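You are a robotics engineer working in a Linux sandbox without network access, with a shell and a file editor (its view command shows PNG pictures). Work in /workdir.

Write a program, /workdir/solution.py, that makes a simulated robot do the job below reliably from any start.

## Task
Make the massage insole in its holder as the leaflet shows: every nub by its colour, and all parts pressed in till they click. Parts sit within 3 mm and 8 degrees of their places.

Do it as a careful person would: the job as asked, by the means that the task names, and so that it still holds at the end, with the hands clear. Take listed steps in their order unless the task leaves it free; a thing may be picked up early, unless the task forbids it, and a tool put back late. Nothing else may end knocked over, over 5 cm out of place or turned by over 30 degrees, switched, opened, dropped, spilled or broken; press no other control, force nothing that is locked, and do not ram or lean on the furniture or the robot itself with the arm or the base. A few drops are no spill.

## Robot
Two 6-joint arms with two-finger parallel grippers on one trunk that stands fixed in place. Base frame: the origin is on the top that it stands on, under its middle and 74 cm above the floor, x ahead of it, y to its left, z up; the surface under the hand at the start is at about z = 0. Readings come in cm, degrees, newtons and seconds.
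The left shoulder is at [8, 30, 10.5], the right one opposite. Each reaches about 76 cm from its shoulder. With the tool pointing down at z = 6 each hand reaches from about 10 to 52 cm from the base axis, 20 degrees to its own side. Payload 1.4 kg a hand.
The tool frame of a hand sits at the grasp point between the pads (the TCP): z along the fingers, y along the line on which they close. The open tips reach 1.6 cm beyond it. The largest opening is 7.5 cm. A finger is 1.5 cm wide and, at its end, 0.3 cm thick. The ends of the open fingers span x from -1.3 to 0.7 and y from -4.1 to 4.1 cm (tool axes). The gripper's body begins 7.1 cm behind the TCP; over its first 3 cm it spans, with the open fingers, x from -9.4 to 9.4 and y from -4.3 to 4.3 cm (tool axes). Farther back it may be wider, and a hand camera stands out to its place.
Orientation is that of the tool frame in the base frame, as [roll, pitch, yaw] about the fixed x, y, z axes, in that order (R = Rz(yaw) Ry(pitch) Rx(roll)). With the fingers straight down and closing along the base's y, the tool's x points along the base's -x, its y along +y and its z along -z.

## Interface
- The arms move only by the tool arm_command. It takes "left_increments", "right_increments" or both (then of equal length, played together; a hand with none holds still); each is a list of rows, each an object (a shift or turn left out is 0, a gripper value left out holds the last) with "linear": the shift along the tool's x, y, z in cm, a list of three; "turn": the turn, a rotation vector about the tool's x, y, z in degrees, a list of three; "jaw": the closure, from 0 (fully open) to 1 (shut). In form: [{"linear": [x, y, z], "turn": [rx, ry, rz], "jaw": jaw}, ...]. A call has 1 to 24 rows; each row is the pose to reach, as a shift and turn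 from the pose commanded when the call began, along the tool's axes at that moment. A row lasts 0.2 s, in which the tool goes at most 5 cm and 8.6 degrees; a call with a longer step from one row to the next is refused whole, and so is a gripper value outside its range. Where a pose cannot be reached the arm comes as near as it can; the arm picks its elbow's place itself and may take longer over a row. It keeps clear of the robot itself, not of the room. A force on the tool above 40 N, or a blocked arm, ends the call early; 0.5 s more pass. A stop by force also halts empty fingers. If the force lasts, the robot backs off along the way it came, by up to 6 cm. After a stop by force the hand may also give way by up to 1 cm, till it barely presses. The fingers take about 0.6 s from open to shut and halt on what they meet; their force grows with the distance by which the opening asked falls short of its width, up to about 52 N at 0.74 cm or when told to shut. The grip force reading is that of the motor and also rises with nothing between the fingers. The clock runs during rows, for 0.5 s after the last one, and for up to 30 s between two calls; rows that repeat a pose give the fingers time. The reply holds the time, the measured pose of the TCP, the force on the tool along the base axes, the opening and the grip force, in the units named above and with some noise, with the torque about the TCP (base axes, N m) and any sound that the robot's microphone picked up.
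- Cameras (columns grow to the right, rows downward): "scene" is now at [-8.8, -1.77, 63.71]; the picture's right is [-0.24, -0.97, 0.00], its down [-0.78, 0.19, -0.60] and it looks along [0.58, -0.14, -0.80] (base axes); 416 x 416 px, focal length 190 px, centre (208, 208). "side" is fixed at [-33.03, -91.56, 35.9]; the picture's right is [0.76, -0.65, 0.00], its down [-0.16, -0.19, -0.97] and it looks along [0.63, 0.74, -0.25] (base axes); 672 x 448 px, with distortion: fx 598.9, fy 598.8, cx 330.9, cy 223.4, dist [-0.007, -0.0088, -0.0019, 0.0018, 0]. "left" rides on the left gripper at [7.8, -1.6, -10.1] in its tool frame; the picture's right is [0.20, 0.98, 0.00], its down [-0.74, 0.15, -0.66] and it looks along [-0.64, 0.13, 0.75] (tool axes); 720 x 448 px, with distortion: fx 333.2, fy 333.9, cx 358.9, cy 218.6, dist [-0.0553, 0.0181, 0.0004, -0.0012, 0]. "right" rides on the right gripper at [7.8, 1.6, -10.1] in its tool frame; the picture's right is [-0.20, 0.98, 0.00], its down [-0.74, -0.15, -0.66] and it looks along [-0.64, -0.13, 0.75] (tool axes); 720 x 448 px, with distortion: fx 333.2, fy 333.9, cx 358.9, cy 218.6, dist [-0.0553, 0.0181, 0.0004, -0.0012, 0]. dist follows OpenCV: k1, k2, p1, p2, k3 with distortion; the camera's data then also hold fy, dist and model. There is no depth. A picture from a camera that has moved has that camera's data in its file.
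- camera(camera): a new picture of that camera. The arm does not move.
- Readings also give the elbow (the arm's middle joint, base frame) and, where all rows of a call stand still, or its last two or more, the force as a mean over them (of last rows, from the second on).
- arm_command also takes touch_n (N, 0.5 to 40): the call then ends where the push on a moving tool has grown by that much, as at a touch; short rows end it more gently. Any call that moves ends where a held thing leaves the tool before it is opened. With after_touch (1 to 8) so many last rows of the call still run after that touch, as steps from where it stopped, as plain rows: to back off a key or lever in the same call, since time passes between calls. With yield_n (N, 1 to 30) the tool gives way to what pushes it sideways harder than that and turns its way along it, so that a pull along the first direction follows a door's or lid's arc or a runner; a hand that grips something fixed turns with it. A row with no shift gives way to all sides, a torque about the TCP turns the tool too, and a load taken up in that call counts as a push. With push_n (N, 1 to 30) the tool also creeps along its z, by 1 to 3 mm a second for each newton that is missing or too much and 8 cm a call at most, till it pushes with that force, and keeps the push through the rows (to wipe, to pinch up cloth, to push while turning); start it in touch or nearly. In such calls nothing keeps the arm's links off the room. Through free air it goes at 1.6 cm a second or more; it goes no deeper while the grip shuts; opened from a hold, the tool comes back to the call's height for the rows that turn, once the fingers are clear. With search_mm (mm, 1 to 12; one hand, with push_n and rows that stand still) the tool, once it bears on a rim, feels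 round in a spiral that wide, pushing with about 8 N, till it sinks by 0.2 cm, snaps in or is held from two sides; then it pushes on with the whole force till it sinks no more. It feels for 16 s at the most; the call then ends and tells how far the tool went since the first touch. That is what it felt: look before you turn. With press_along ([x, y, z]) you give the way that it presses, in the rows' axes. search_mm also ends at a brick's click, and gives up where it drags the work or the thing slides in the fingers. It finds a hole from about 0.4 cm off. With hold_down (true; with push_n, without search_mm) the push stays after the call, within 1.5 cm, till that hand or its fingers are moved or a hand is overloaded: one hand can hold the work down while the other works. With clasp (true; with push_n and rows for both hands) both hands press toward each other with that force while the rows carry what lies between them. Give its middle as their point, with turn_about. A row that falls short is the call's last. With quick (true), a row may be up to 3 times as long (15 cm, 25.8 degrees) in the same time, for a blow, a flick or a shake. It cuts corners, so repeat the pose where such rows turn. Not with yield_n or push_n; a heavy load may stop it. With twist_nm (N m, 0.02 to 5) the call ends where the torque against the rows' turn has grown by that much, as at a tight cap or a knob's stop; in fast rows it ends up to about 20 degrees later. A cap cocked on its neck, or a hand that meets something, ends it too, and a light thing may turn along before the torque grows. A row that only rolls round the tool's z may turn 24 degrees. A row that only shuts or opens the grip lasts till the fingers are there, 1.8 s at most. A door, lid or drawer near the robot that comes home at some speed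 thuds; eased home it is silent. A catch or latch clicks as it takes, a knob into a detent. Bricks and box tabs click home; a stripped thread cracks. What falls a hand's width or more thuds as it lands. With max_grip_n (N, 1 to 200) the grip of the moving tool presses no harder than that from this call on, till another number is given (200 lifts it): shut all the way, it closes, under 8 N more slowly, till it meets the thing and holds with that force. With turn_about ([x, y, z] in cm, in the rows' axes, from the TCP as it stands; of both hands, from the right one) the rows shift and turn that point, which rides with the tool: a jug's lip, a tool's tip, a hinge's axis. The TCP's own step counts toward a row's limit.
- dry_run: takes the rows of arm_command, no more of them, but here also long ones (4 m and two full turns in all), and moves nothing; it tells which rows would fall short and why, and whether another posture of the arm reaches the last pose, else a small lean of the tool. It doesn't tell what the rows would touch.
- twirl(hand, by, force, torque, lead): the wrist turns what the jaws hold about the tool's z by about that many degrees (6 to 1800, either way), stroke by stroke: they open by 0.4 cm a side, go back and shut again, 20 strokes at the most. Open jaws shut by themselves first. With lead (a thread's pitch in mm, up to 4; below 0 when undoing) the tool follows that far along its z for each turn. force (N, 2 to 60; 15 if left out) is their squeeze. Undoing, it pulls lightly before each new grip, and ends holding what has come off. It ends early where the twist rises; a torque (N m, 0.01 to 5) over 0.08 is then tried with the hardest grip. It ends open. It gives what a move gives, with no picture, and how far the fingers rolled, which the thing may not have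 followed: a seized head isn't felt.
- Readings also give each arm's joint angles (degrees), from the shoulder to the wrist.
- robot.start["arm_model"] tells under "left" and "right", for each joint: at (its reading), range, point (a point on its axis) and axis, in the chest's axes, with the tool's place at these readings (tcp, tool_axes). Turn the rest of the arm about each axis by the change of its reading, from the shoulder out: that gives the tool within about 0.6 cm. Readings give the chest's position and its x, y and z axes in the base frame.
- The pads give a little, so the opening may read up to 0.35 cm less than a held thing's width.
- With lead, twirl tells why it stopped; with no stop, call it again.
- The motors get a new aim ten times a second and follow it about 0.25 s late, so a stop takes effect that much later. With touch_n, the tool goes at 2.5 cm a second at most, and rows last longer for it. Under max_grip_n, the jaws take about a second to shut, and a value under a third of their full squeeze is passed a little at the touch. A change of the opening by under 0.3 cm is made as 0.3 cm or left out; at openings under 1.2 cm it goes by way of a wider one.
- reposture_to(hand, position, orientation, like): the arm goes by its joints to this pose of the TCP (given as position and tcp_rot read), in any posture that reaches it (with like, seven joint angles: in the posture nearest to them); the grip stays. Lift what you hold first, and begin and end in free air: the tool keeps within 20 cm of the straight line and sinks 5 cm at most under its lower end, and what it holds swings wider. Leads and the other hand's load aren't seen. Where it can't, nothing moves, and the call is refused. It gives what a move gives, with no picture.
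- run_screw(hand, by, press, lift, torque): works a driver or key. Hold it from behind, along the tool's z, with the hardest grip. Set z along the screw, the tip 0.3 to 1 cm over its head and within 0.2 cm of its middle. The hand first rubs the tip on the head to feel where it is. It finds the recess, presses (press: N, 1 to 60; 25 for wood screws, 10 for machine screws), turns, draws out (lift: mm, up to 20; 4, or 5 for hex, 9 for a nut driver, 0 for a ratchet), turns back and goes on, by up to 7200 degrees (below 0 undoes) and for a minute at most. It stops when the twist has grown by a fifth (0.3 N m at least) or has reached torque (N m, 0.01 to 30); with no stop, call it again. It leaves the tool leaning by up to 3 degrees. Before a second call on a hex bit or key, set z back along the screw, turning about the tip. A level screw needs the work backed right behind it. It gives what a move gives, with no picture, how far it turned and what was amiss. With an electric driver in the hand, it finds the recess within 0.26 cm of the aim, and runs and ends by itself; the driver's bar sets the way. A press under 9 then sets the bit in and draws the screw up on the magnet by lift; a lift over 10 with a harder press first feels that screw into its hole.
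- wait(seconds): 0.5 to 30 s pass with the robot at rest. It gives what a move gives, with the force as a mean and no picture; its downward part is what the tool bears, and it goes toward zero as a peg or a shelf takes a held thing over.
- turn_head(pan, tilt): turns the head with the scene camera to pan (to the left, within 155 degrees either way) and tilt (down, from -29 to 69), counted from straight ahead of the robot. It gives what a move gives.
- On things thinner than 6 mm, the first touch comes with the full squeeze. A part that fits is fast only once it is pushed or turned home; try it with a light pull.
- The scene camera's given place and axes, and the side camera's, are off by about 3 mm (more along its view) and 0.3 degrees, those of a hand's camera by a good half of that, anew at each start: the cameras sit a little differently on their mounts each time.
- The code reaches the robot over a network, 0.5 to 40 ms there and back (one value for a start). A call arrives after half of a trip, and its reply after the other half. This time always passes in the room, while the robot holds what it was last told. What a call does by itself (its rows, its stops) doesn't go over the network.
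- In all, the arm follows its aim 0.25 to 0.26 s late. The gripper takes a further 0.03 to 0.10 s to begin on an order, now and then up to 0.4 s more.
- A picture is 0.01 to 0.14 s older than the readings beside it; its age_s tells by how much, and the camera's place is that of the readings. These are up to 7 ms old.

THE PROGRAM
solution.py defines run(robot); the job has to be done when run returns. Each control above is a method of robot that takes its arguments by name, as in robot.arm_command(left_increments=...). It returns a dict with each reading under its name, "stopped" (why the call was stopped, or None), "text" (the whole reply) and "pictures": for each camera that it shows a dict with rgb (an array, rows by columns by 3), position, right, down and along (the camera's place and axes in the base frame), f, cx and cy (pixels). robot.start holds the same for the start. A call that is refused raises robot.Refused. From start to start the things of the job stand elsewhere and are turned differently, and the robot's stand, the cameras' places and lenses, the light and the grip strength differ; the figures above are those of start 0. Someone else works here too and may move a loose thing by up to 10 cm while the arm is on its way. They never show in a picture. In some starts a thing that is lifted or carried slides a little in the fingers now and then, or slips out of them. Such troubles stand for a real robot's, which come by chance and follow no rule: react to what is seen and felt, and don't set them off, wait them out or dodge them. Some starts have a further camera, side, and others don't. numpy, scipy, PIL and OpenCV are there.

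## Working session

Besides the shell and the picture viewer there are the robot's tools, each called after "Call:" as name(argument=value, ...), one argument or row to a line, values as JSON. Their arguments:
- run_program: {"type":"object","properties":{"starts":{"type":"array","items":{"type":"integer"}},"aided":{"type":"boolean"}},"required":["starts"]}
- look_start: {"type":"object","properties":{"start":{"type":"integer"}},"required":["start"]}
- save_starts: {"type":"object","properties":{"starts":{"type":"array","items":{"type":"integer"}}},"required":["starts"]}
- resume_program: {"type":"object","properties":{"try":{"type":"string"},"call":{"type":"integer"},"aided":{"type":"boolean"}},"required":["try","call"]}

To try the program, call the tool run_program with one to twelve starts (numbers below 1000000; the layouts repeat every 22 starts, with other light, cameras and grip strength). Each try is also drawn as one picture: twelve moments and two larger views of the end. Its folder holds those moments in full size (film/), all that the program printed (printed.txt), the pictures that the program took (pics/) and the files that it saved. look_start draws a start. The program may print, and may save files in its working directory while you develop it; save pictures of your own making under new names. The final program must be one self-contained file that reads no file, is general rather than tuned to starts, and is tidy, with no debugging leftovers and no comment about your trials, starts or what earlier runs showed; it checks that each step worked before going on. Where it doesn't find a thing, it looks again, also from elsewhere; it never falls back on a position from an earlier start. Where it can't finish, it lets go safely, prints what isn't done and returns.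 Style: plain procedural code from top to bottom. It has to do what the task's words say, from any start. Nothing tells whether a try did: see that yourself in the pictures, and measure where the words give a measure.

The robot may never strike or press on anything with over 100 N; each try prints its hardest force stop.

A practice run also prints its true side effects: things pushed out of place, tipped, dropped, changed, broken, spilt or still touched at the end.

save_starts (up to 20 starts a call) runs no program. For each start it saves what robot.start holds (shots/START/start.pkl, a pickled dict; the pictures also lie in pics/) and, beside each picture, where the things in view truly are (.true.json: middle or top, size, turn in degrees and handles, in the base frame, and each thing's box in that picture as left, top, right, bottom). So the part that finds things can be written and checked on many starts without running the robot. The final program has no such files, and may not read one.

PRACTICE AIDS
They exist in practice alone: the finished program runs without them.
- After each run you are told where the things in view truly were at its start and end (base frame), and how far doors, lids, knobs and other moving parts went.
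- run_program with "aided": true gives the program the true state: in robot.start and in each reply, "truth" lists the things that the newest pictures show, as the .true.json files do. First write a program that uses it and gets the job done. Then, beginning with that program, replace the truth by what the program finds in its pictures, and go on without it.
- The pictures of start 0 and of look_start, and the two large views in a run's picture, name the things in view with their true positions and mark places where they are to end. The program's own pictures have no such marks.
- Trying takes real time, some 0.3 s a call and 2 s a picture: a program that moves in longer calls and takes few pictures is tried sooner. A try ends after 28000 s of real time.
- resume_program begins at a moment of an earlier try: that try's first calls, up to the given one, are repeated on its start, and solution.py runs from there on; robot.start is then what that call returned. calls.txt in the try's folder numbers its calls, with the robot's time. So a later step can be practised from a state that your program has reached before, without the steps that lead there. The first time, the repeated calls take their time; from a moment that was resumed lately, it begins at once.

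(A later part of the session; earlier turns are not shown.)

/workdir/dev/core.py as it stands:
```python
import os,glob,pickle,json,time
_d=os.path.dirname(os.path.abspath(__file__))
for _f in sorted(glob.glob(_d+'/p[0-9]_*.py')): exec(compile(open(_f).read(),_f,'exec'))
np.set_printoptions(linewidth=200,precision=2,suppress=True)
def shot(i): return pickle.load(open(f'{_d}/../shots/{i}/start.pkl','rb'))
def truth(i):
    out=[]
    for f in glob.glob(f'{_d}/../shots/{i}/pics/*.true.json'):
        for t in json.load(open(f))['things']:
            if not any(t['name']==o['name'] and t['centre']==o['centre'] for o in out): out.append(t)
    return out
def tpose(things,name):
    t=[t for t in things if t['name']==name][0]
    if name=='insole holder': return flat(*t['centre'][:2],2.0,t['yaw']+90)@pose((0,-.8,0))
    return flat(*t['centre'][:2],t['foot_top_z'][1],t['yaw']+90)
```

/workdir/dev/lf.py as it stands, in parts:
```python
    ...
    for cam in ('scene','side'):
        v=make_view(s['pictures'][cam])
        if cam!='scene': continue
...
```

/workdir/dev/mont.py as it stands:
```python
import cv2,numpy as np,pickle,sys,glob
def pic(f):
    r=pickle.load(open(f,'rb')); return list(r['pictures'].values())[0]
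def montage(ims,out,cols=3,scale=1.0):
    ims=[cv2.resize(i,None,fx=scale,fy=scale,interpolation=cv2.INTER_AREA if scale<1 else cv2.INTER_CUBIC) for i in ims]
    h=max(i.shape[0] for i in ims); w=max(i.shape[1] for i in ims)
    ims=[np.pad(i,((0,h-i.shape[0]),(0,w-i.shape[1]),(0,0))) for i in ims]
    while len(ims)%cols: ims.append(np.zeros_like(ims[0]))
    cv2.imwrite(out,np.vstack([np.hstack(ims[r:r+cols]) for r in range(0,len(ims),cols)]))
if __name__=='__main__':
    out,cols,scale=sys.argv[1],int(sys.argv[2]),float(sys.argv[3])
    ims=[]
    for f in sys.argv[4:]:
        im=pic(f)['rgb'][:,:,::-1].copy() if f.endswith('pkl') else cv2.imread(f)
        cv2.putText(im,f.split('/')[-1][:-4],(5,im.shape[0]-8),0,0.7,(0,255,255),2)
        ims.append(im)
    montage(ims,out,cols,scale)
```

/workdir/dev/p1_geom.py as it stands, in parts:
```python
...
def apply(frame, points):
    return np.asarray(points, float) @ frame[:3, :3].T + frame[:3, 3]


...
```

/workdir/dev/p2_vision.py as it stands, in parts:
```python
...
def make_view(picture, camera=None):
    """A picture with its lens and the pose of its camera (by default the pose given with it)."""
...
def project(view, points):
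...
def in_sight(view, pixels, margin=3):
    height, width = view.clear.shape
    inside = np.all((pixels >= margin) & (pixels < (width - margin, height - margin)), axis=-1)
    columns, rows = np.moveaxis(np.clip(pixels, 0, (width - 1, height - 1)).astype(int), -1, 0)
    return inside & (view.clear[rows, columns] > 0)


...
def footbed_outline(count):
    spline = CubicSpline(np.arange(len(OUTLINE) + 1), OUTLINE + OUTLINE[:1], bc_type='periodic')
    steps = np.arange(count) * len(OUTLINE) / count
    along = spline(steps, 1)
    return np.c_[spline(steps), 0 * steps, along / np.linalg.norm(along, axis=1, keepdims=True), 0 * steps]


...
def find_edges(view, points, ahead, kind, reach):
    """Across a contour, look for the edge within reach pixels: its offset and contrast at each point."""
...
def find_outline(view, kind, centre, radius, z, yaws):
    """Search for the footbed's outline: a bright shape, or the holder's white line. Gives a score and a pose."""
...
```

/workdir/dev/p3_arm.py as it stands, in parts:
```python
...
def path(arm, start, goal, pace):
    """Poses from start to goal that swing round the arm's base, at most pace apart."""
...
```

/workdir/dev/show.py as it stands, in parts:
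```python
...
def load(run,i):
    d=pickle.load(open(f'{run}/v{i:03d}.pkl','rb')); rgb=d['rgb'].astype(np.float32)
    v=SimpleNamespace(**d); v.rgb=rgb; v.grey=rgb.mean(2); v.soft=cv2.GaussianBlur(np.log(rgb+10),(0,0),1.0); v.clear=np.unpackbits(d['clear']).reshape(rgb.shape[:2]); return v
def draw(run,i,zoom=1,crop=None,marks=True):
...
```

```bash
cd /workdir; cat runs/013_start3/log.txt | cut -c1-230 | sed -n 1,140p
```

```text
  fit - dark n 93 share 0.91 at [-0.24 -0.05  0.28] yaw 0.1 slant 0.2 moved [-0.24 -0.05  0.28 -0.16  0.1   0.14] sd [0.01 0.01 0.01 0.11 0.11 0.13]
  fit - dark n 91 share 0.89 at [ 0.11  0.01 -0.13] yaw -0.0 slant 0.2 moved [ 0.11  0.01 -0.13 -0.01 -0.17 -0.02] sd [0.01 0.01 0.01 0.12 0.12 0.12]
survey holder 0.80 [31.33  5.    2.  ] 0
survey footbed 1.00 [32.67 26.    2.5 ] 0
survey nub board 1.00 [ 27.75 -19.5    1.8 ] 0
survey heel cushion 0.23 [26.24 38.19  1.8 ] 0
survey arch support 0.35 [37.12 38.65  1.8 ] 39
plan footbed left score 13.7 tilt 0 turns -10 -10
  send t=6.2 left 10 None  at [28.19  7.18 15.67] slack [ 0.1  -1.12  0.65 -0.17  0.22 -0.22] F [2.6, -1.7, 1.4] gap 7.5 0.1  
LOOK 1 left
  fit 1 line n 134 share 0.99 at [30.22  3.92  2.07] yaw 0.8 slant 2.3 moved [ 0.09  0.12  0.07 -2.23  0.41  0.8 ] sd [0.05 0.02 0.05 0.47 0.19 0.09]
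  learn left [-0.    0.03  0.1   0.94  1.56 -0.23] left over z -0.02 slant 0.37
  send t=8.7 left 8 None  at [28.69 25.96 16.47] slack [-0.36 -0.14  0.25  0.26 -0.33 -0.16] F [2.3, -1.0, 2.0] gap 7.5 0.0  
LOOK 2 left
  fit 2 bright n 245 share 1.00 at [31.55 26.21  2.44] yaw -0.2 slant 0.8 moved [-0.12  0.01 -0.06 -0.51  0.58 -0.21] sd [0.01 0.   0.03 0.23 0.11 0.04]
  learn left [ 0.    0.19 -0.15  0.67  1.74 -1.24] left over z -0.01 slant 0.34
plan footbed left score 13.6 tilt 0 turns -10 -10
  send t=10.4 left 4 None  at [27.25 26.92  8.01] slack [-0.12  0.74  0.35 -0.56 -0.18  0.02] F [-0.5, -1.8, 1.4] gap 7.5 0.0  
  send t=11.2 left 1 0.0  at [27.3 26.9  5.8] slack [ 0.24  0.56  0.57 -0.68  0.41  0.47] F [-1.1, 0.7, 2.2] gap 7.5 0.1  
LOOK 3 left
  fit 3 bright n 264 share 1.00 at [31.79 26.34  2.46] yaw -1.3 slant 0.2 moved [-0.09  0.03 -0.04  0.1  -0.03 -0.12] sd [0.01 0.   0.01 0.12 0.05 0.02]
  learn left [ 0.    0.2  -0.2   0.66  1.87 -0.8 ] left over z -0.03 slant 0.11
  send t=12.8 left 4 None  at [27.29 26.91  3.39] slack [ 0.09  0.27  0.64 -0.56  0.51  0.25] F [-0.5, -0.8, 1.1] gap 7.5 0.1  
LOOK 4 left
  fit 4 bright n 184 share 0.94 at [31.81 26.39  2.47] yaw -0.8 slant 0.3 moved [-0.02  0.01 -0.   -0.18  0.11  0.09] sd [0.   0.   0.01 0.15 0.06 0.02]
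  learn left [ 0.    0.2  -0.21  0.63  1.95 -0.55] left over z -0.02 slant 0.22
held [-4.54  0.37  0.89] wanted [-4.51  0.34  0.96]
  send t=16.2 left 4 1.0 {'max_grip_n': 20} at [27.25 26.95  3.25] slack [ 0.04  0.19  0.34 -0.27  0.31  0.11] F [-2.4, -0.5, 0.7] gap 5.08 15.6  
  send t=17.5 left 4 None  at [27.13 26.99  6.61] slack [ 0.14 -0.83 -0.68  0.31  0.39  0.21] F [0.3, 0.2, -2.3] gap 4.96 16.0  
  send t=19.3 left 6 None  at [26.05 13.27  7.13] slack [ 0.02  0.43 -0.75  0.48  0.42  0.22] F [-1.7, 1.9, -2.2] gap 4.96 16.4  
LOOK 5 left
  fit 5 bright n 117 share 0.91 at [-4.58  0.38  0.77] yaw 170.6 slant 178.9 moved [-0.03  0.04 -0.12  0.98 -0.1   0.97] sd [0.01 0.   0.01 0.26 0.08 0.03]
  fit 5 line n 67 share 1.00 at [30.63  5.02  2.05] yaw 0.4 slant 0.7 moved [-0.11  0.14  0.02 -0.09  0.13  0.04] sd [0.03 0.02 0.05 0.64 0.22 0.19]
  learn left [ 0.01  0.26 -0.23  0.65  1.92 -0.65] left over z 0.03 slant 0.61
  send t=20.8 left 4 None  at [25.89  5.32  7.55] slack [ 0.11  0.34 -0.4   0.09  0.51  0.13] F [-3.2, 3.4, -1.4] gap 4.96 16.1  
  send t=21.6 left 1 None  at [25.99  5.33  5.37] slack [-0.33  0.4   0.65 -0.53  0.46 -0.62] F [1.1, -1.3, 0.8] gap 4.96 16.1  
LOOK 6 left
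  fit 6 bright n 118 share 0.90 at [-4.48  0.36  0.68] yaw 170.5 slant 178.1 moved [ 0.09 -0.02 -0.09  0.73  0.83 -0.1 ] sd [0.01 0.   0.01 0.27 0.07 0.03]
  fit 6 line n 0 share 0.00 at [30.61  5.02  2.03] yaw 0.3 slant 0.6 moved [0. 0. 0. 0. 0. 0.] sd [0.5 0.5 0.5 1.  1.  1. ]
  fit 6 line n 0 share 0.00 at [34.61  3.42  2.  ] yaw -7.7 slant 0.0 moved [0. 0. 0. 0. 0. 0.] sd [1. 1. 1. 3. 3. 3.]
  fit 6 line n 7 share 0.23 at [42.75 -9.53  1.68] yaw -37.9 slant 1.0 moved [ 0.15  0.45 -0.32 -0.68 -0.74  1.77] sd [0.72 0.66 0.58 2.93 2.94 2.6 ]
bed miss [ 0.13  0.02 -1.88  0.56 -0.99 -0.29]
  send t=23.8 left 6 None  at [25.97  5.27  3.79] slack [ 0.22  0.73  1.54 -1.81  0.92  0.01] F [2.5, 0.0, 6.7] gap 4.96 15.9  
  send t=25.1 left 1 0.0  at [25.99  5.64  3.91] slack [ 0.55  0.72  1.75 -2.7   0.7   0.35] F [1.2, 0.7, 1.5] gap 7.44 0.1  
  send t=26.5 left 4 None  at [25.94  5.7   7.62] slack [ 0.12 -0.87 -0.78  0.53  0.1   0.19] F [0.0, 1.5, -2.2] gap 7.47 0.0  
  send t=27.4 left 2 None  at [25.98  5.74 10.79] slack [ 0.23 -0.8  -0.68  0.54  0.13  0.3 ] F [0.6, 0.3, -2.5] gap 7.47 0.0  
  send t=30.2 left 11 None  at [39.61 29.44 14.56] slack [-0.53  0.67 -0.62  0.24 -0.67 -0.58] F [-3.9, -0.5, -2.5] gap 7.47 0.0  
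  send t=32.4 right 8 None  at [ 23.8  -20.91  16.2 ] slack [ 0.44 -0.17  0.4   0.51  0.27  0.67] F [2.3, -0.3, 2.0] gap 7.5 0.1  
LOOK 7 right
  fit 7 any n 301 share 0.92 at [ 26.78 -20.81   1.44] yaw -3.4 slant 4.1 moved [ 1.03  0.44 -0.36 -1.46  3.88 -1.38] sd [0.01 0.   0.02 0.1  0.08 0.04]
  learn right [ 0.   -0.5  -0.34 -3.25  0.49 -0.12] left over z 0.10 slant 0.03
LOOK 8 right
{(-6, 6): 'blue', (0, 6): 'black', (6, 6): 'black', (-6, 0): 'yellow', (0, 0): 'yellow', (6, 0): 'black', (-6, -6): 'black', (0, -6): 'blue', (6, -6): 'blue', (12, 6): 'yellow'}
INSTALL black nub
plan black nub right score 14.0 tilt 0 turns 45 60
  send t=36.5 right 9 None  at [26.14  0.07 16.33] slack [ 0.03  0.53 -0.58  0.26 -0.22 -0.34] F [-1.2, -3.6, -1.9] gap 7.5 0.1  
LOOK 9 right
  fit 9 bright n 277 share 1.00 at [32.46  4.47  3.13] yaw -2.2 slant 0.7 moved [-0.35 -0.34  0.33  0.66  0.33  1.45] sd [0.01 0.01 0.02 0.11 0.1  0.07]
  learn right [-0.01  0.49 -1.02 -3.39  0.33 -2.58] left over z 0.07 slant 0.26
plan black nub right score 14.1 tilt 0 turns 45 60
  send t=39.9 right 7 None  at [ 29.66 -13.79   7.82] slack [-0.32 -0.6   0.34 -0.3   0.17 -0.29] F [2.1, 1.4, 0.7] gap 7.5 0.0  
  send t=41.1 right 1 0.65  at [ 29.61 -13.67   6.02] slack [-0.26  0.71  0.64 -0.64 -0.27  0.  ] F [0.0, 0.5, 1.4] gap 2.6 0.1  
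LOOK 10 right
  fit 10 any n 188 share 0.96 at [ 29.54 -19.6    1.82] yaw -1.1 slant 0.5 moved [ 0.03  0.17 -0.03  0.08  0.32 -0.17] sd [0.   0.   0.01 0.09 0.1  0.03]
  learn right [-0.01  0.62 -1.17 -3.54  0.37 -2.45] left over z -0.01 slant 0.29
  send t=43.1 right 5 None  at [ 29.75 -13.42   3.59] slack [-0.05  0.54  0.62 -0.65 -0.36 -0.24] F [0.0, -0.1, 1.7] gap 2.6 0.1  
LOOK 11 right
  fit 11 any n 176 share 0.92 at [ 29.61 -19.44   1.75] yaw -1.0 slant 0.3 moved [-0.03  0.08 -0.04  0.08  0.06  0.15] sd [0.   0.   0.01 0.07 0.09 0.03]
  learn right [-0.01  0.56 -1.16 -3.58  0.43 -2.2 ] left over z -0.03 slant 0.21
held [0.03 0.   1.84] wanted [ 0.1  -0.    1.76]
  send t=45.2 right 4 1.0 {'max_grip_n': 35} at [ 29.85 -13.47   3.53] slack [ 0.09  0.52  0.48 -0.39 -0.45 -0.2 ] F [0.3, 1.0, 1.4] gap 1.12 29.1  
  send t=46.5 right 4 None  at [ 29.75 -13.39   7.02] slack [-0.06 -0.41 -0.7   0.5  -0.25 -0.15] F [-0.7, -0.2, -1.8] gap 1.12 35.7  
  send t=48.7 right 8 None  at [26.57  6.18  7.07] slack [ 0.26  0.4  -0.37  0.49  0.18  0.38] F [-1.1, -4.1, -1.5] gap 1.12 31.5  
LOOK 12 right
  fit 12 any n 19 share 1.00 at [ 0.01 -0.02  1.8 ] yaw -135.0 slant 180.0 moved [-0.02 -0.02 -0.05 -0.01  0.03  0.  ] sd [0.02 0.01 0.04 0.3  0.3  0.3 ]
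  fit 12 bright n 269 share 1.00 at [32.62  5.05  2.89] yaw -0.2 slant 0.5 moved [-0.2   0.04 -0.04 -0.   -0.07  0.05] sd [0.   0.   0.01 0.08 0.04 0.02]
  learn right [-0.01  0.56 -1.09 -3.51  0.45 -2.16] left over z 0.06 slant 0.35
miss [-0.41 -0.47 -1.85  0.  ] off 0.35 step [ 0.    2.72  0.    0.71 -0.36  0.02] held [ 0.01 -0.02  1.8 ]
  send t=50.3 right 4 None  at [26.22  5.91  6.09] slack [ 0.15  0.66 -0.22  0.48  0.16  0.39] F [0.6, 1.3, 0.8] gap 1.12 30.8  
LOOK 13 right
  fit 13 any n 18 share 1.00 at [ 0.01 -0.02  1.8 ] yaw -135.0 slant 180.0 moved [-0.02 -0.02 -0.05 -0.01  0.04  0.  ] sd [0.02 0.01 0.04 0.3  0.3  0.3 ]
  fit 13 bright n 262 share 1.00 at [32.6   4.94  2.87] yaw -0.2 slant 0.3 moved [ 0.01 -0.04  0.01 -0.04  0.01  0.02] sd [0.   0.   0.01 0.08 0.04 0.02]
  learn right [-0.01  0.59 -1.07 -3.47  0.46 -2.11] left over z 0.04 slant 0.21
miss [-0.02 -0.23 -0.89 -0.  ] off 0.10 step [ 0.    1.31  0.    0.11  0.27 -0.01] held [ 0.01 -0.02  1.8 ]
  send t=51.9 right 4 None  at [26.13  5.66  5.97] slack [ 0.11  0.47 -0.23  0.08  0.32  0.55] F [-1.4, -4.8, -1.1] gap 1.12 31.7  
LOOK 14 right
  fit 14 any n 15 share 0.79 at [ 0.01 -0.02  1.8 ] yaw -135.0 slant 180.0 moved [-0.02 -0.02 -0.05 -0.01  0.03  0.  ] sd [0.02 0.01 0.04 0.3  0.3  0.3 ]
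  fit 14 bright n 257 share 1.00 at [32.57  4.87  2.83] yaw -0.3 slant 0.2 moved [-0.01 -0.04 -0.01 -0.03 -0.02 -0.03] sd [0.   0.   0.01 0.08 0.04 0.03]
  learn right [-0.01  0.58 -1.03 -3.44  0.46 -2.11] left over z 0.02 slant 0.14
miss [ 0.05 -0.01 -0.8  -0.  ] off 0.16 step [ 0.    1.14  0.   -0.33  0.15 -0.  ] held [ 0.01 -0.02  1.8 ]
  send t=53.5 right 4 None  at [26.27  5.89  5.91] slack [ 0.08  0.34 -0.04  0.44  0.34  0.51] F [-2.2, -4.5, -1.6] gap 1.12 31.6  
LOOK 15 right
  fit 15 any n 18 share 1.00 at [ 0.01 -0.02  1.8 ] yaw -135.0 slant 180.0 moved [-0.02 -0.02 -0.05 -0.01  0.04  0.  ] sd [0.02 0.01 0.04 0.3  0.3  0.3 ]
  fit 15 bright n 262 share 1.00 at [32.56  4.83  2.82] yaw -0.2 slant 0.1 moved [ 0.01 -0.01  0.   -0.14 -0.02  0.06] sd [0.   0.   0.01 0.08 0.04 0.02]
  learn right [-0.01  0.59 -1.03 -3.44  0.44 -2.14] left over z 0.01 slant 0.06
miss [-0.11 -0.3  -0.75 -0.  ] off 0.18 step [ 0.    1.13  0.    0.37  0.17 -0.  ] held [ 0.01 -0.02  1.8 ]
  send t=55.1 right 4 None  at [26.26  5.72  5.95] slack [ 0.15  0.4  -0.1   0.5   0.42  0.58] F [-0.3, -1.1, -0.3] gap 1.12 31.3  
LOOK 16 right
  fit 16 any n 15 share 0.88 at [ 0.   -0.02  1.8 ] yaw -135.0 slant 180.0 moved [-0.02 -0.02 -0.05 -0.01  0.03  0.  ] sd [0.03 0.02 0.04 0.3  0.3  0.3 ]
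  fit 16 bright n 258 share 1.00 at [32.57  4.83  2.82] yaw -0.3 slant 0.1 moved [ 0.02 -0.    0.01  0.11  0.07 -0.06] sd [0.   0.   0.01 0.08 0.04 0.02]
  learn right [-0.01  0.6  -1.03 -3.43  0.45 -2.12] left over z 0.02 slant 0.07
miss [-0.1  -0.11 -0.77 -0.  ] off 0.03 step [ 0.    1.13  0.    0.01 -0.09  0.  ] held [ 0.   -0.02  1.8 ]
  send t=57.0 right 6 None  at [26.09  5.52  5.23] slack [ 0.08  1.65 -0.02  0.05  0.31  0.22] F [-0.1, -1.7, 2.1] gap 1.12 31.4  
LOOK 17 right
  fit 17 any n 18 share 1.00 at [ 0.02 -0.02  1.79] yaw -135.0 slant 180.0 moved [-0.01 -0.02 -0.05 -0.01  0.04  0.  ] sd [0.02 0.01 0.04 0.3  0.3  0.3 ]
  fit 17 bright n 242 share 1.00 at [32.54  4.88  2.79] yaw -0.3 slant 0.2 moved [-0.03  0.05 -0.03  0.09 -0.02  0.01] sd [0.   0.   0.01 0.08 0.04 0.03]
  learn right [-0.01  0.59 -1.   -3.41  0.47 -2.07] left over z -0.01 slant 0.12
sunk [-0.08 -0.2   0.65]
  send t=58.0 right 1 None  at [26.21  5.82  6.34] slack [ 0.2  -1.29  0.49 -0.55  0.29  0.37] F [3.7, 4.3, 1.4] gap 1.12 31.3  
LOOK 18 right
  fit 18 any n 19 share 1.00 at [ 0.01 -0.02  1.8 ] yaw -135.0 slant 180.0 moved [-0.02 -0.02 -0.05 -0.01  0.03  0.  ] sd [0.02 0.01 0.04 0.3  0.3  0.3 ]
  fit 18 bright n 265 share 1.00 at [32.56  4.89  2.87] yaw -0.3 slant 0.3 moved [ 0.02  0.04  0.07  0.14 -0.04  0.02] sd [0.   0.   0.01 0.08 0.04 0.03]
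  learn right [-0.01  0.6  -0.98 -3.39  0.49 -2.1 ] left over z 0.04 slant 0.19
miss [-0.1  -0.19 -1.13 -0.  ] off 0.02 step [ 0.    1.66  0.    0.05  0.02 -0.  ] held [ 0.01 -0.02  1.8 ]
  send t=59.5 right 4 None  at [26.21  5.9   6.16] slack [0.18 0.81 0.35 0.66 0.5  0.56] F [-0.5, -1.3, 1.5] gap 1.12 31.6  
LOOK 19 right
  fit 19 any n 18 share 1.00 at [ 0.01 -0.02  1.8 ] yaw -135.0 slant 180.0 moved [-0.01 -0.02 -0.05 -0.01  0.04  0.  ] sd [0.02 0.01 0.04 0.3  0.3  0.3 ]
  fit 19 bright n 266 share 1.00 at [32.56  4.8   2.77] yaw -0.3 slant 0.0 moved [ 0.   -0.07 -0.07 -0.21  0.   -0.02] sd [0.   0.   0.01 0.08 0.04 0.02]
  learn right [-0.01  0.59 -0.98 -3.38  0.48 -2.09] left over z -0.02 slant 0.03
miss [-0.09 -0.37 -1.05 -0.  ] off 0.21 step [ 0.    1.56  0.    0.39  0.3  -0.01] held [ 0.01 -0.02  1.8 ]
  send t=61.1 right 4 None  at [26.08  5.51  5.78] slack [0.14 0.65 0.4  0.16 0.38 0.5 ] F [-0.1, -1.3, 0.5] gap 1.12 31.7  
LOOK 20 right
  fit 20 any n 17 share 0.94 at [0.02 0.   1.81] yaw -135.0 slant 180.0 moved [-0.    0.   -0.04  0.    0.04 -0.  ] sd [0.03 0.02 0.04 0.3  0.3  0.3 ]
  fit 20 bright n 252 share 1.00 at [32.52  4.77  2.81] yaw -0.3 slant 0.2 moved [-0.03 -0.03  0.02 -0.17 -0.    0.05] sd [0.   0.   0.01 0.08 0.04 0.03]
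  learn right [-0.01  0.6  -0.99 -3.4   0.45 -2.1 ] left over z 0.00 slant 0.14
miss [ 0.04  0.06 -0.62 -0.  ] off 0.18 step [ 0.    0.88  0.   -0.4   0.02 -0.  ] held [0.02 0.   1.81]
  send t=62.7 right 4 None  at [26.07  5.6   5.52] slack [ 0.11  0.69 -0.22  0.62  0.49  0.47] F [0.5, -1.3, -0.1] gap 1.12 31.3  
LOOK 21 right
  fit 21 any n 16 share 0.89 at [ 0.02 -0.01  1.79] yaw -135.0 slant 180.0 moved [-0.01 -0.01 -0.05 -0.01  0.04  0.  ] sd [0.03 0.02 0.04 0.3  0.3  0.3 ]
  fit 21 bright n 252 share 1.00 at [32.55  4.85  2.81] yaw -0.3 slant 0.1 moved [ 0.02  0.06  0.01  0.2  -0.05 -0.02] sd [0.   0.   0.01 0.08 0.04 0.03]
  learn right [-0.01  0.6  -0.98 -3.39  0.45 -2.11] left over z 0.01 slant 0.07
miss [ 0.06  0.03 -0.37 -0.  ] off 0.13 step [ 0.    0.52  0.   -0.27  0.11 -0.  ] held [ 0.02 -0.01  1.79]
  send t=64.2 right 4 None  at [26.21  5.62  5.5 ] slack [0.18 0.09 0.03 0.35 0.39 0.44] F [-3.0, -5.3, -1.9] gap 1.12 31.6  
LOOK 22 right
  fit 22 any n 17 share 0.94 at [ 0.02 -0.01  1.8 ] yaw -135.0 slant 180.0 moved [-0.01 -0.01 -0.05 -0.01  0.04  0.  ] sd [0.03 0.02 0.04 0.3  0.3  0.3 ]
  fit 22 bright n 253 share 1.00 at [32.57  4.77  2.78] yaw -0.3 slant 0.1 moved [ 0.03 -0.07 -0.03 -0.12  0.1  -0.08] sd [0.   0.   0.01 0.08 0.04 0.03]
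  learn right [-0.01  0.59 -0.99 -3.4   0.45 -2.11] left over z -0.02 slant 0.06
miss [-0.06 -0.06 -0.38 -0.  ] off 0.02 step [ 0.    0.56  0.    0.01 -0.07  0.  ] held [ 0.02 -0.01  1.8 ]
  send t=66.4 right 6 None  at [26.1   5.61  4.82] slack [ 0.04  0.96 -0.08  0.49  0.25  0.1 ] F [1.3, 0.9, 0.3] gap 1.12 31.2  
LOOK 23 right
```

```bash
cd /workdir/dev; grep -h -o "heard[^|]*" ../runs/*/log.txt | sort | uniq -c; python3 show.py 013_start3 2 1.1 - 1n 5 9n 12
```

```text
      2 heard: pop
      4 heard: snap
      1 heard: snap 
```

View /workdir/tmp/a.png

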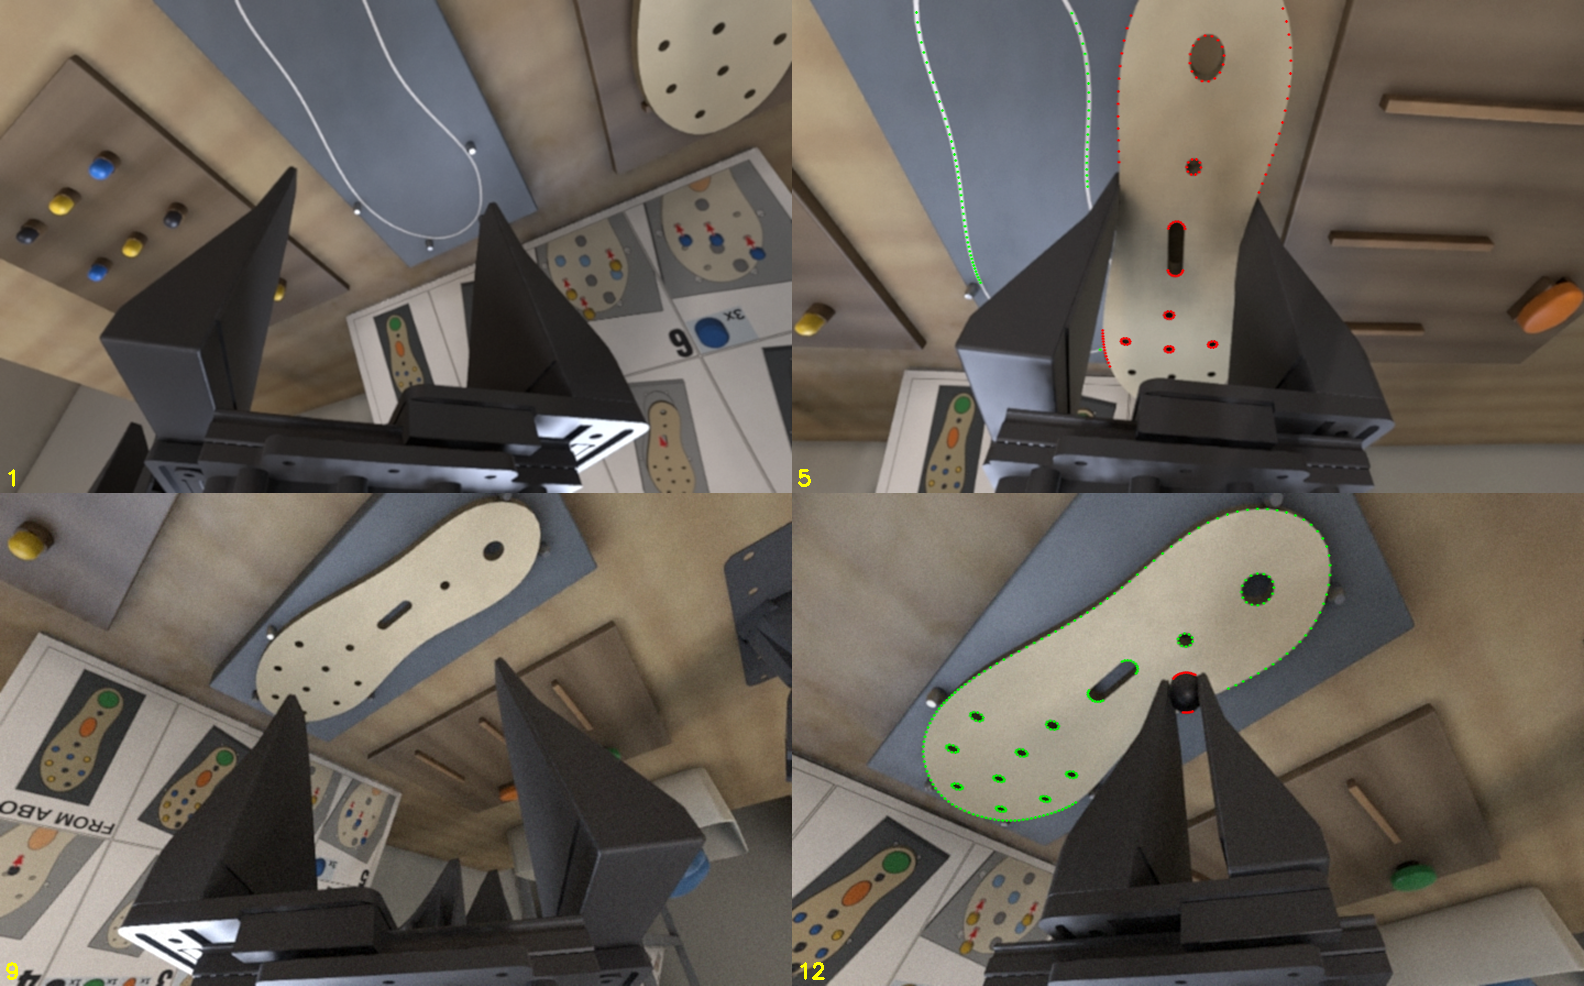

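```bash
cd /workdir/dev; grep -B3 -A1 "heard: pop" ../runs/*/log.txt | cut -c1-220 | head -20; python3 - <<'E'
from show import *
ims=[draw('/workdir/runs/013_start3',6,1.1,None,False),draw('/workdir/runs/013_start0',6,1.1,None,False),draw('/workdir/runs/013_start0',5,1.1,None,False),draw('/workdir/runs/013_start0',1,1.1,None,False)]
montage(ims,'/workdir/tmp/a.png',2)
for i in range(22):
    t=truth(i)
    print(i,[ (x['name'][:6],x['yaw']) for x in t if x['name'] in('insole holder','footbed board','nub board')],end='; ')
E
```

```text
../runs/010_start0/log.txt-NUB (10.68, 1.77) (-6, -6)
../runs/010_start0/log.txt-tilt 0
../runs/010_start0/log.txt-  send t=143.0 right 1 None  at [ 39.08 -18.98   5.45] slack [ 0.06 -2.24 -3.94  4.79 -0.19  0.25] F [-7.0, -1.7, -1.0] gap 2.23 0.1  
../runs/010_start0/log.txt:  send t=146.6 right 15 None  at [ 20.53 -46.55   5.73] slack [-1.74 -3.77 -2.09  5.05 -1.49 -1.45] F [3.1, -0.8, 0.1] gap 2.23 0.0  heard: pop
../runs/010_start0/log.txt-  send t=147.8 right 1 0.65  at [ 20.57 -46.54   3.73] slack [-1.64 -2.85 -1.98  4.33 -2.14 -1.42] F [0.2, 1.3, 1.1] gap 2.64 0.2  
--
../runs/010_start3/log.txt-NUB (10.68, 1.77) (-6, -6)
../runs/010_start3/log.txt-tilt 18
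../runs/010_start3/log.txt-  send t=137.4 right 2 None  at [40.66  5.15  4.51] slack [-0.03 -0.69 -6.09  6.03  0.02  0.16] F [-2.8, -3.0, 0.2] gap 2.2 0.0  
../runs/010_start3/log.txt:  send t=141.6 right 18 None  at [ 23.78 -24.81   4.96] slack [-1.35 -4.32 -4.02  7.95 -0.34 -0.8 ] F [1.4, 2.9, 1.7] gap 2.2 0.2  heard: pop
../runs/010_start3/log.txt-  send t=142.9 right 1 0.65  at [ 23.9  -24.73   3.32] slack [-1.31 -4.08 -3.96  7.31 -1.05 -1.47] F [-0.2, 0.8, 1.1] gap 2.6 0.0  
0 [('insole', -87.0), ('footbe', -93.0)]; 1 [('insole', -94.0), ('footbe', -88.0), ('nub bo', -92.0)]; 2 [('insole', -96.0), ('footbe', -96.0), ('nub bo', -100.0)]; 3 [('insole', -91.0), ('footbe', -92.0), ('nub bo', -91.0)]; 4 [('insole', -84.0), ('footbe', -90.0), ('nub bo', -92.0)]; 5 [('insole', -85.0), ('footbe', -90.0), ('nub bo', -92.0)]; 6 [('insole', -90.0), ('footbe', -89.0)]; 7 [('insole', -87.0), ('nub bo', -84.0)]; 8 [('insole', -94.0), ('footbe', -88.0), ('nub bo', -92.0)]; 9 [('insole', -89.0), ('footbe', -94.0), ('nub bo', -88.0)]; 10 [('insole', -92.0), ('footbe', -89.0)]; 11 [('insole', -92.0), ('footbe', -91.0), ('nub bo', -77.0)]; 12 [('insole', -101.0), ('footbe', -84.0), ('nub bo', -90.0)]; 13 [('insole', -104.0), ('footbe', -92.0), ('nub bo', -80.0)]; 14 [('insole', -86.0), ('footbe', -91.0)]; 15 [('insole', -82.0), ('footbe', -92.0)]; 16 [('insole', -101.0), ('footbe', -90.0), ('nub bo', -89.0)]; 17 [('insole', -93.0), ('footbe', -89.0)]; 18 [('insole', -96.0), ('footbe', -93.0), ('nub bo', -91.0)]; 19 [('insole', -88.0), ('footbe', -86.0)]; 20 [('insole', -94.0), ('footbe', -93.0)]; 21 [('insole', -84.0), ('footbe', -90.0)]; 
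```

View /workdir/tmp/a.png

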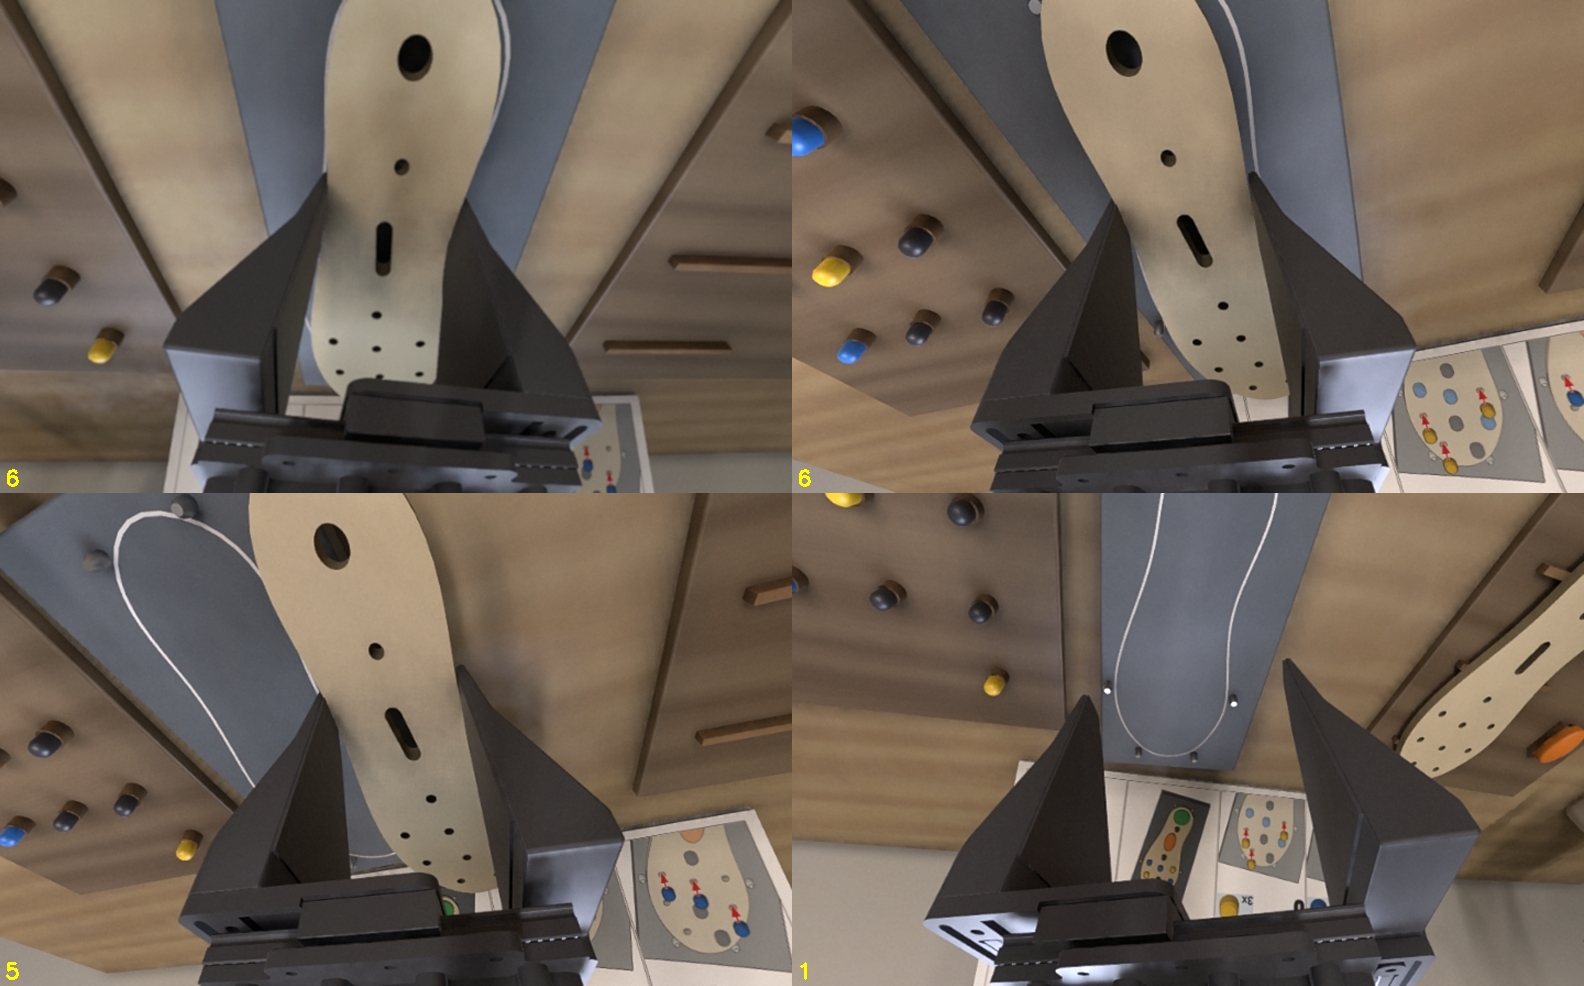

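```bash
cd /workdir/dev; cat > r1.py <<'E'
from show import *
line=lambda eye:[footbed_outline(168)*(0.99,0.985,1,1,1,1)]
def edge(a,b,n):
    a,b=np.array(a,float),np.array(b,float); d=(b-a)/np.linalg.norm(b-a)
    return np.array([np.r_[a+(b-a)*(k+.5)/n,0,d,0] for k in range(n)])
C=[(14.2,-5.7),(14.2,7.3),(-14.2,7.3),(-14.2,-5.7)]
views=[]
for run in sorted(glob.glob('/workdir/runs/0*')):
    for i in range(1,7):
        if os.path.exists(f'{run}/v{i:03d}.pkl'):
            try: views.append((run[-10:],i,load(run,i)))
            except Exception as e: pass
for k in range(26):
    s=shot(k)
    for cam in ('left','right'):
        views.append((f'shot{k}',cam,make_view(s['pictures'][cam])))
for name,i,v in views:
    sc,g=find_outline(v,'line',np.array([32,5. if ('start3' in name or name.startswith('shot')) else -19]),16 if name.startswith('shot') else 5,2.0,np.arange(-15,16,3))
    f=fit(v,line,g,[1,1,1,3,3,3],'line',(22,14,10,6,4,2,2))
    if f.share<.9 or f.count<100: continue
    out=[]
    for a,b in zip(C,C[1:]+C[:1]):
        e=edge(a,b,30); px=project(v,apply(f.pose,e[:,:3])); ok=in_sight(v,px)
        if ok.sum()<5: out.append('   -    '); continue
        e=e[ok]; n=np.c_[e[:,4],-e[:,3],0*e[:,0]]
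        p,ac,off,con=find_edges(v,apply(f.pose,e[:,:3]),apply(f.pose,e[:,:3]+.05*e[:,3:]),'any',5)
        sc=np.sum((project(v,apply(f.pose,e[:,:3]+.1*n))-p)*ac,1)/.1
        out.append('%5.2f(%.2f)'%(np.median(off/sc),np.median(con)))
    print(name,i,f.count,out, apply(np.linalg.inv(f.pose),v.camera[:3,3]))
E
python3 r1.py
```

```text
008_start0 1 138 ['-0.26(0.14)', ' 0.03(0.11)', '   -    ', '-0.11(0.15)'] [-12.52  -2.76  24.12]
008_start3 1 122 ['-0.26(0.10)', '-0.09(0.20)', '   -    ', '-0.00(0.08)'] [-10.01   7.46  23.59]
008_start3 2 119 ['-0.23(0.09)', ' 0.06(0.33)', '   -    ', '-0.10(0.10)'] [-11.71  20.77  24.32]
009_start0 1 137 ['-0.27(0.14)', ' 0.03(0.11)', '   -    ', '-0.09(0.15)'] [-12.16  -2.56  24.13]
009_start3 1 124 ['-0.25(0.11)', '-0.09(0.18)', '   -    ', '-0.01(0.09)'] [-9.44  7.16 23.76]
009_start3 2 114 ['-0.22(0.08)', ' 0.06(0.33)', '   -    ', '-0.11(0.10)'] [-10.79  20.72  24.28]
010_start0 1 137 ['-0.27(0.13)', ' 0.03(0.11)', '   -    ', '-0.09(0.15)'] [-12.19  -2.64  24.13]
010_start3 1 125 ['-0.25(0.11)', '-0.09(0.19)', '   -    ', '-0.01(0.08)'] [-9.45  7.31 23.66]
010_start3 2 113 ['-0.23(0.08)', ' 0.05(0.33)', '   -    ', '-0.11(0.10)'] [-10.94  20.74  24.3 ]
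013_start0 1 137 ['-0.26(0.14)', ' 0.04(0.11)', '   -    ', '-0.08(0.15)'] [-12.21  -2.5   24.14]
013_start3 1 134 ['-0.25(0.10)', '-0.08(0.19)', '   -    ', '-0.01(0.09)'] [-9.48  7.44 23.59]
013_start3 2 115 ['-0.23(0.08)', ' 0.06(0.33)', '   -    ', '-0.10(0.10)'] [-10.93  20.81  24.38]
```

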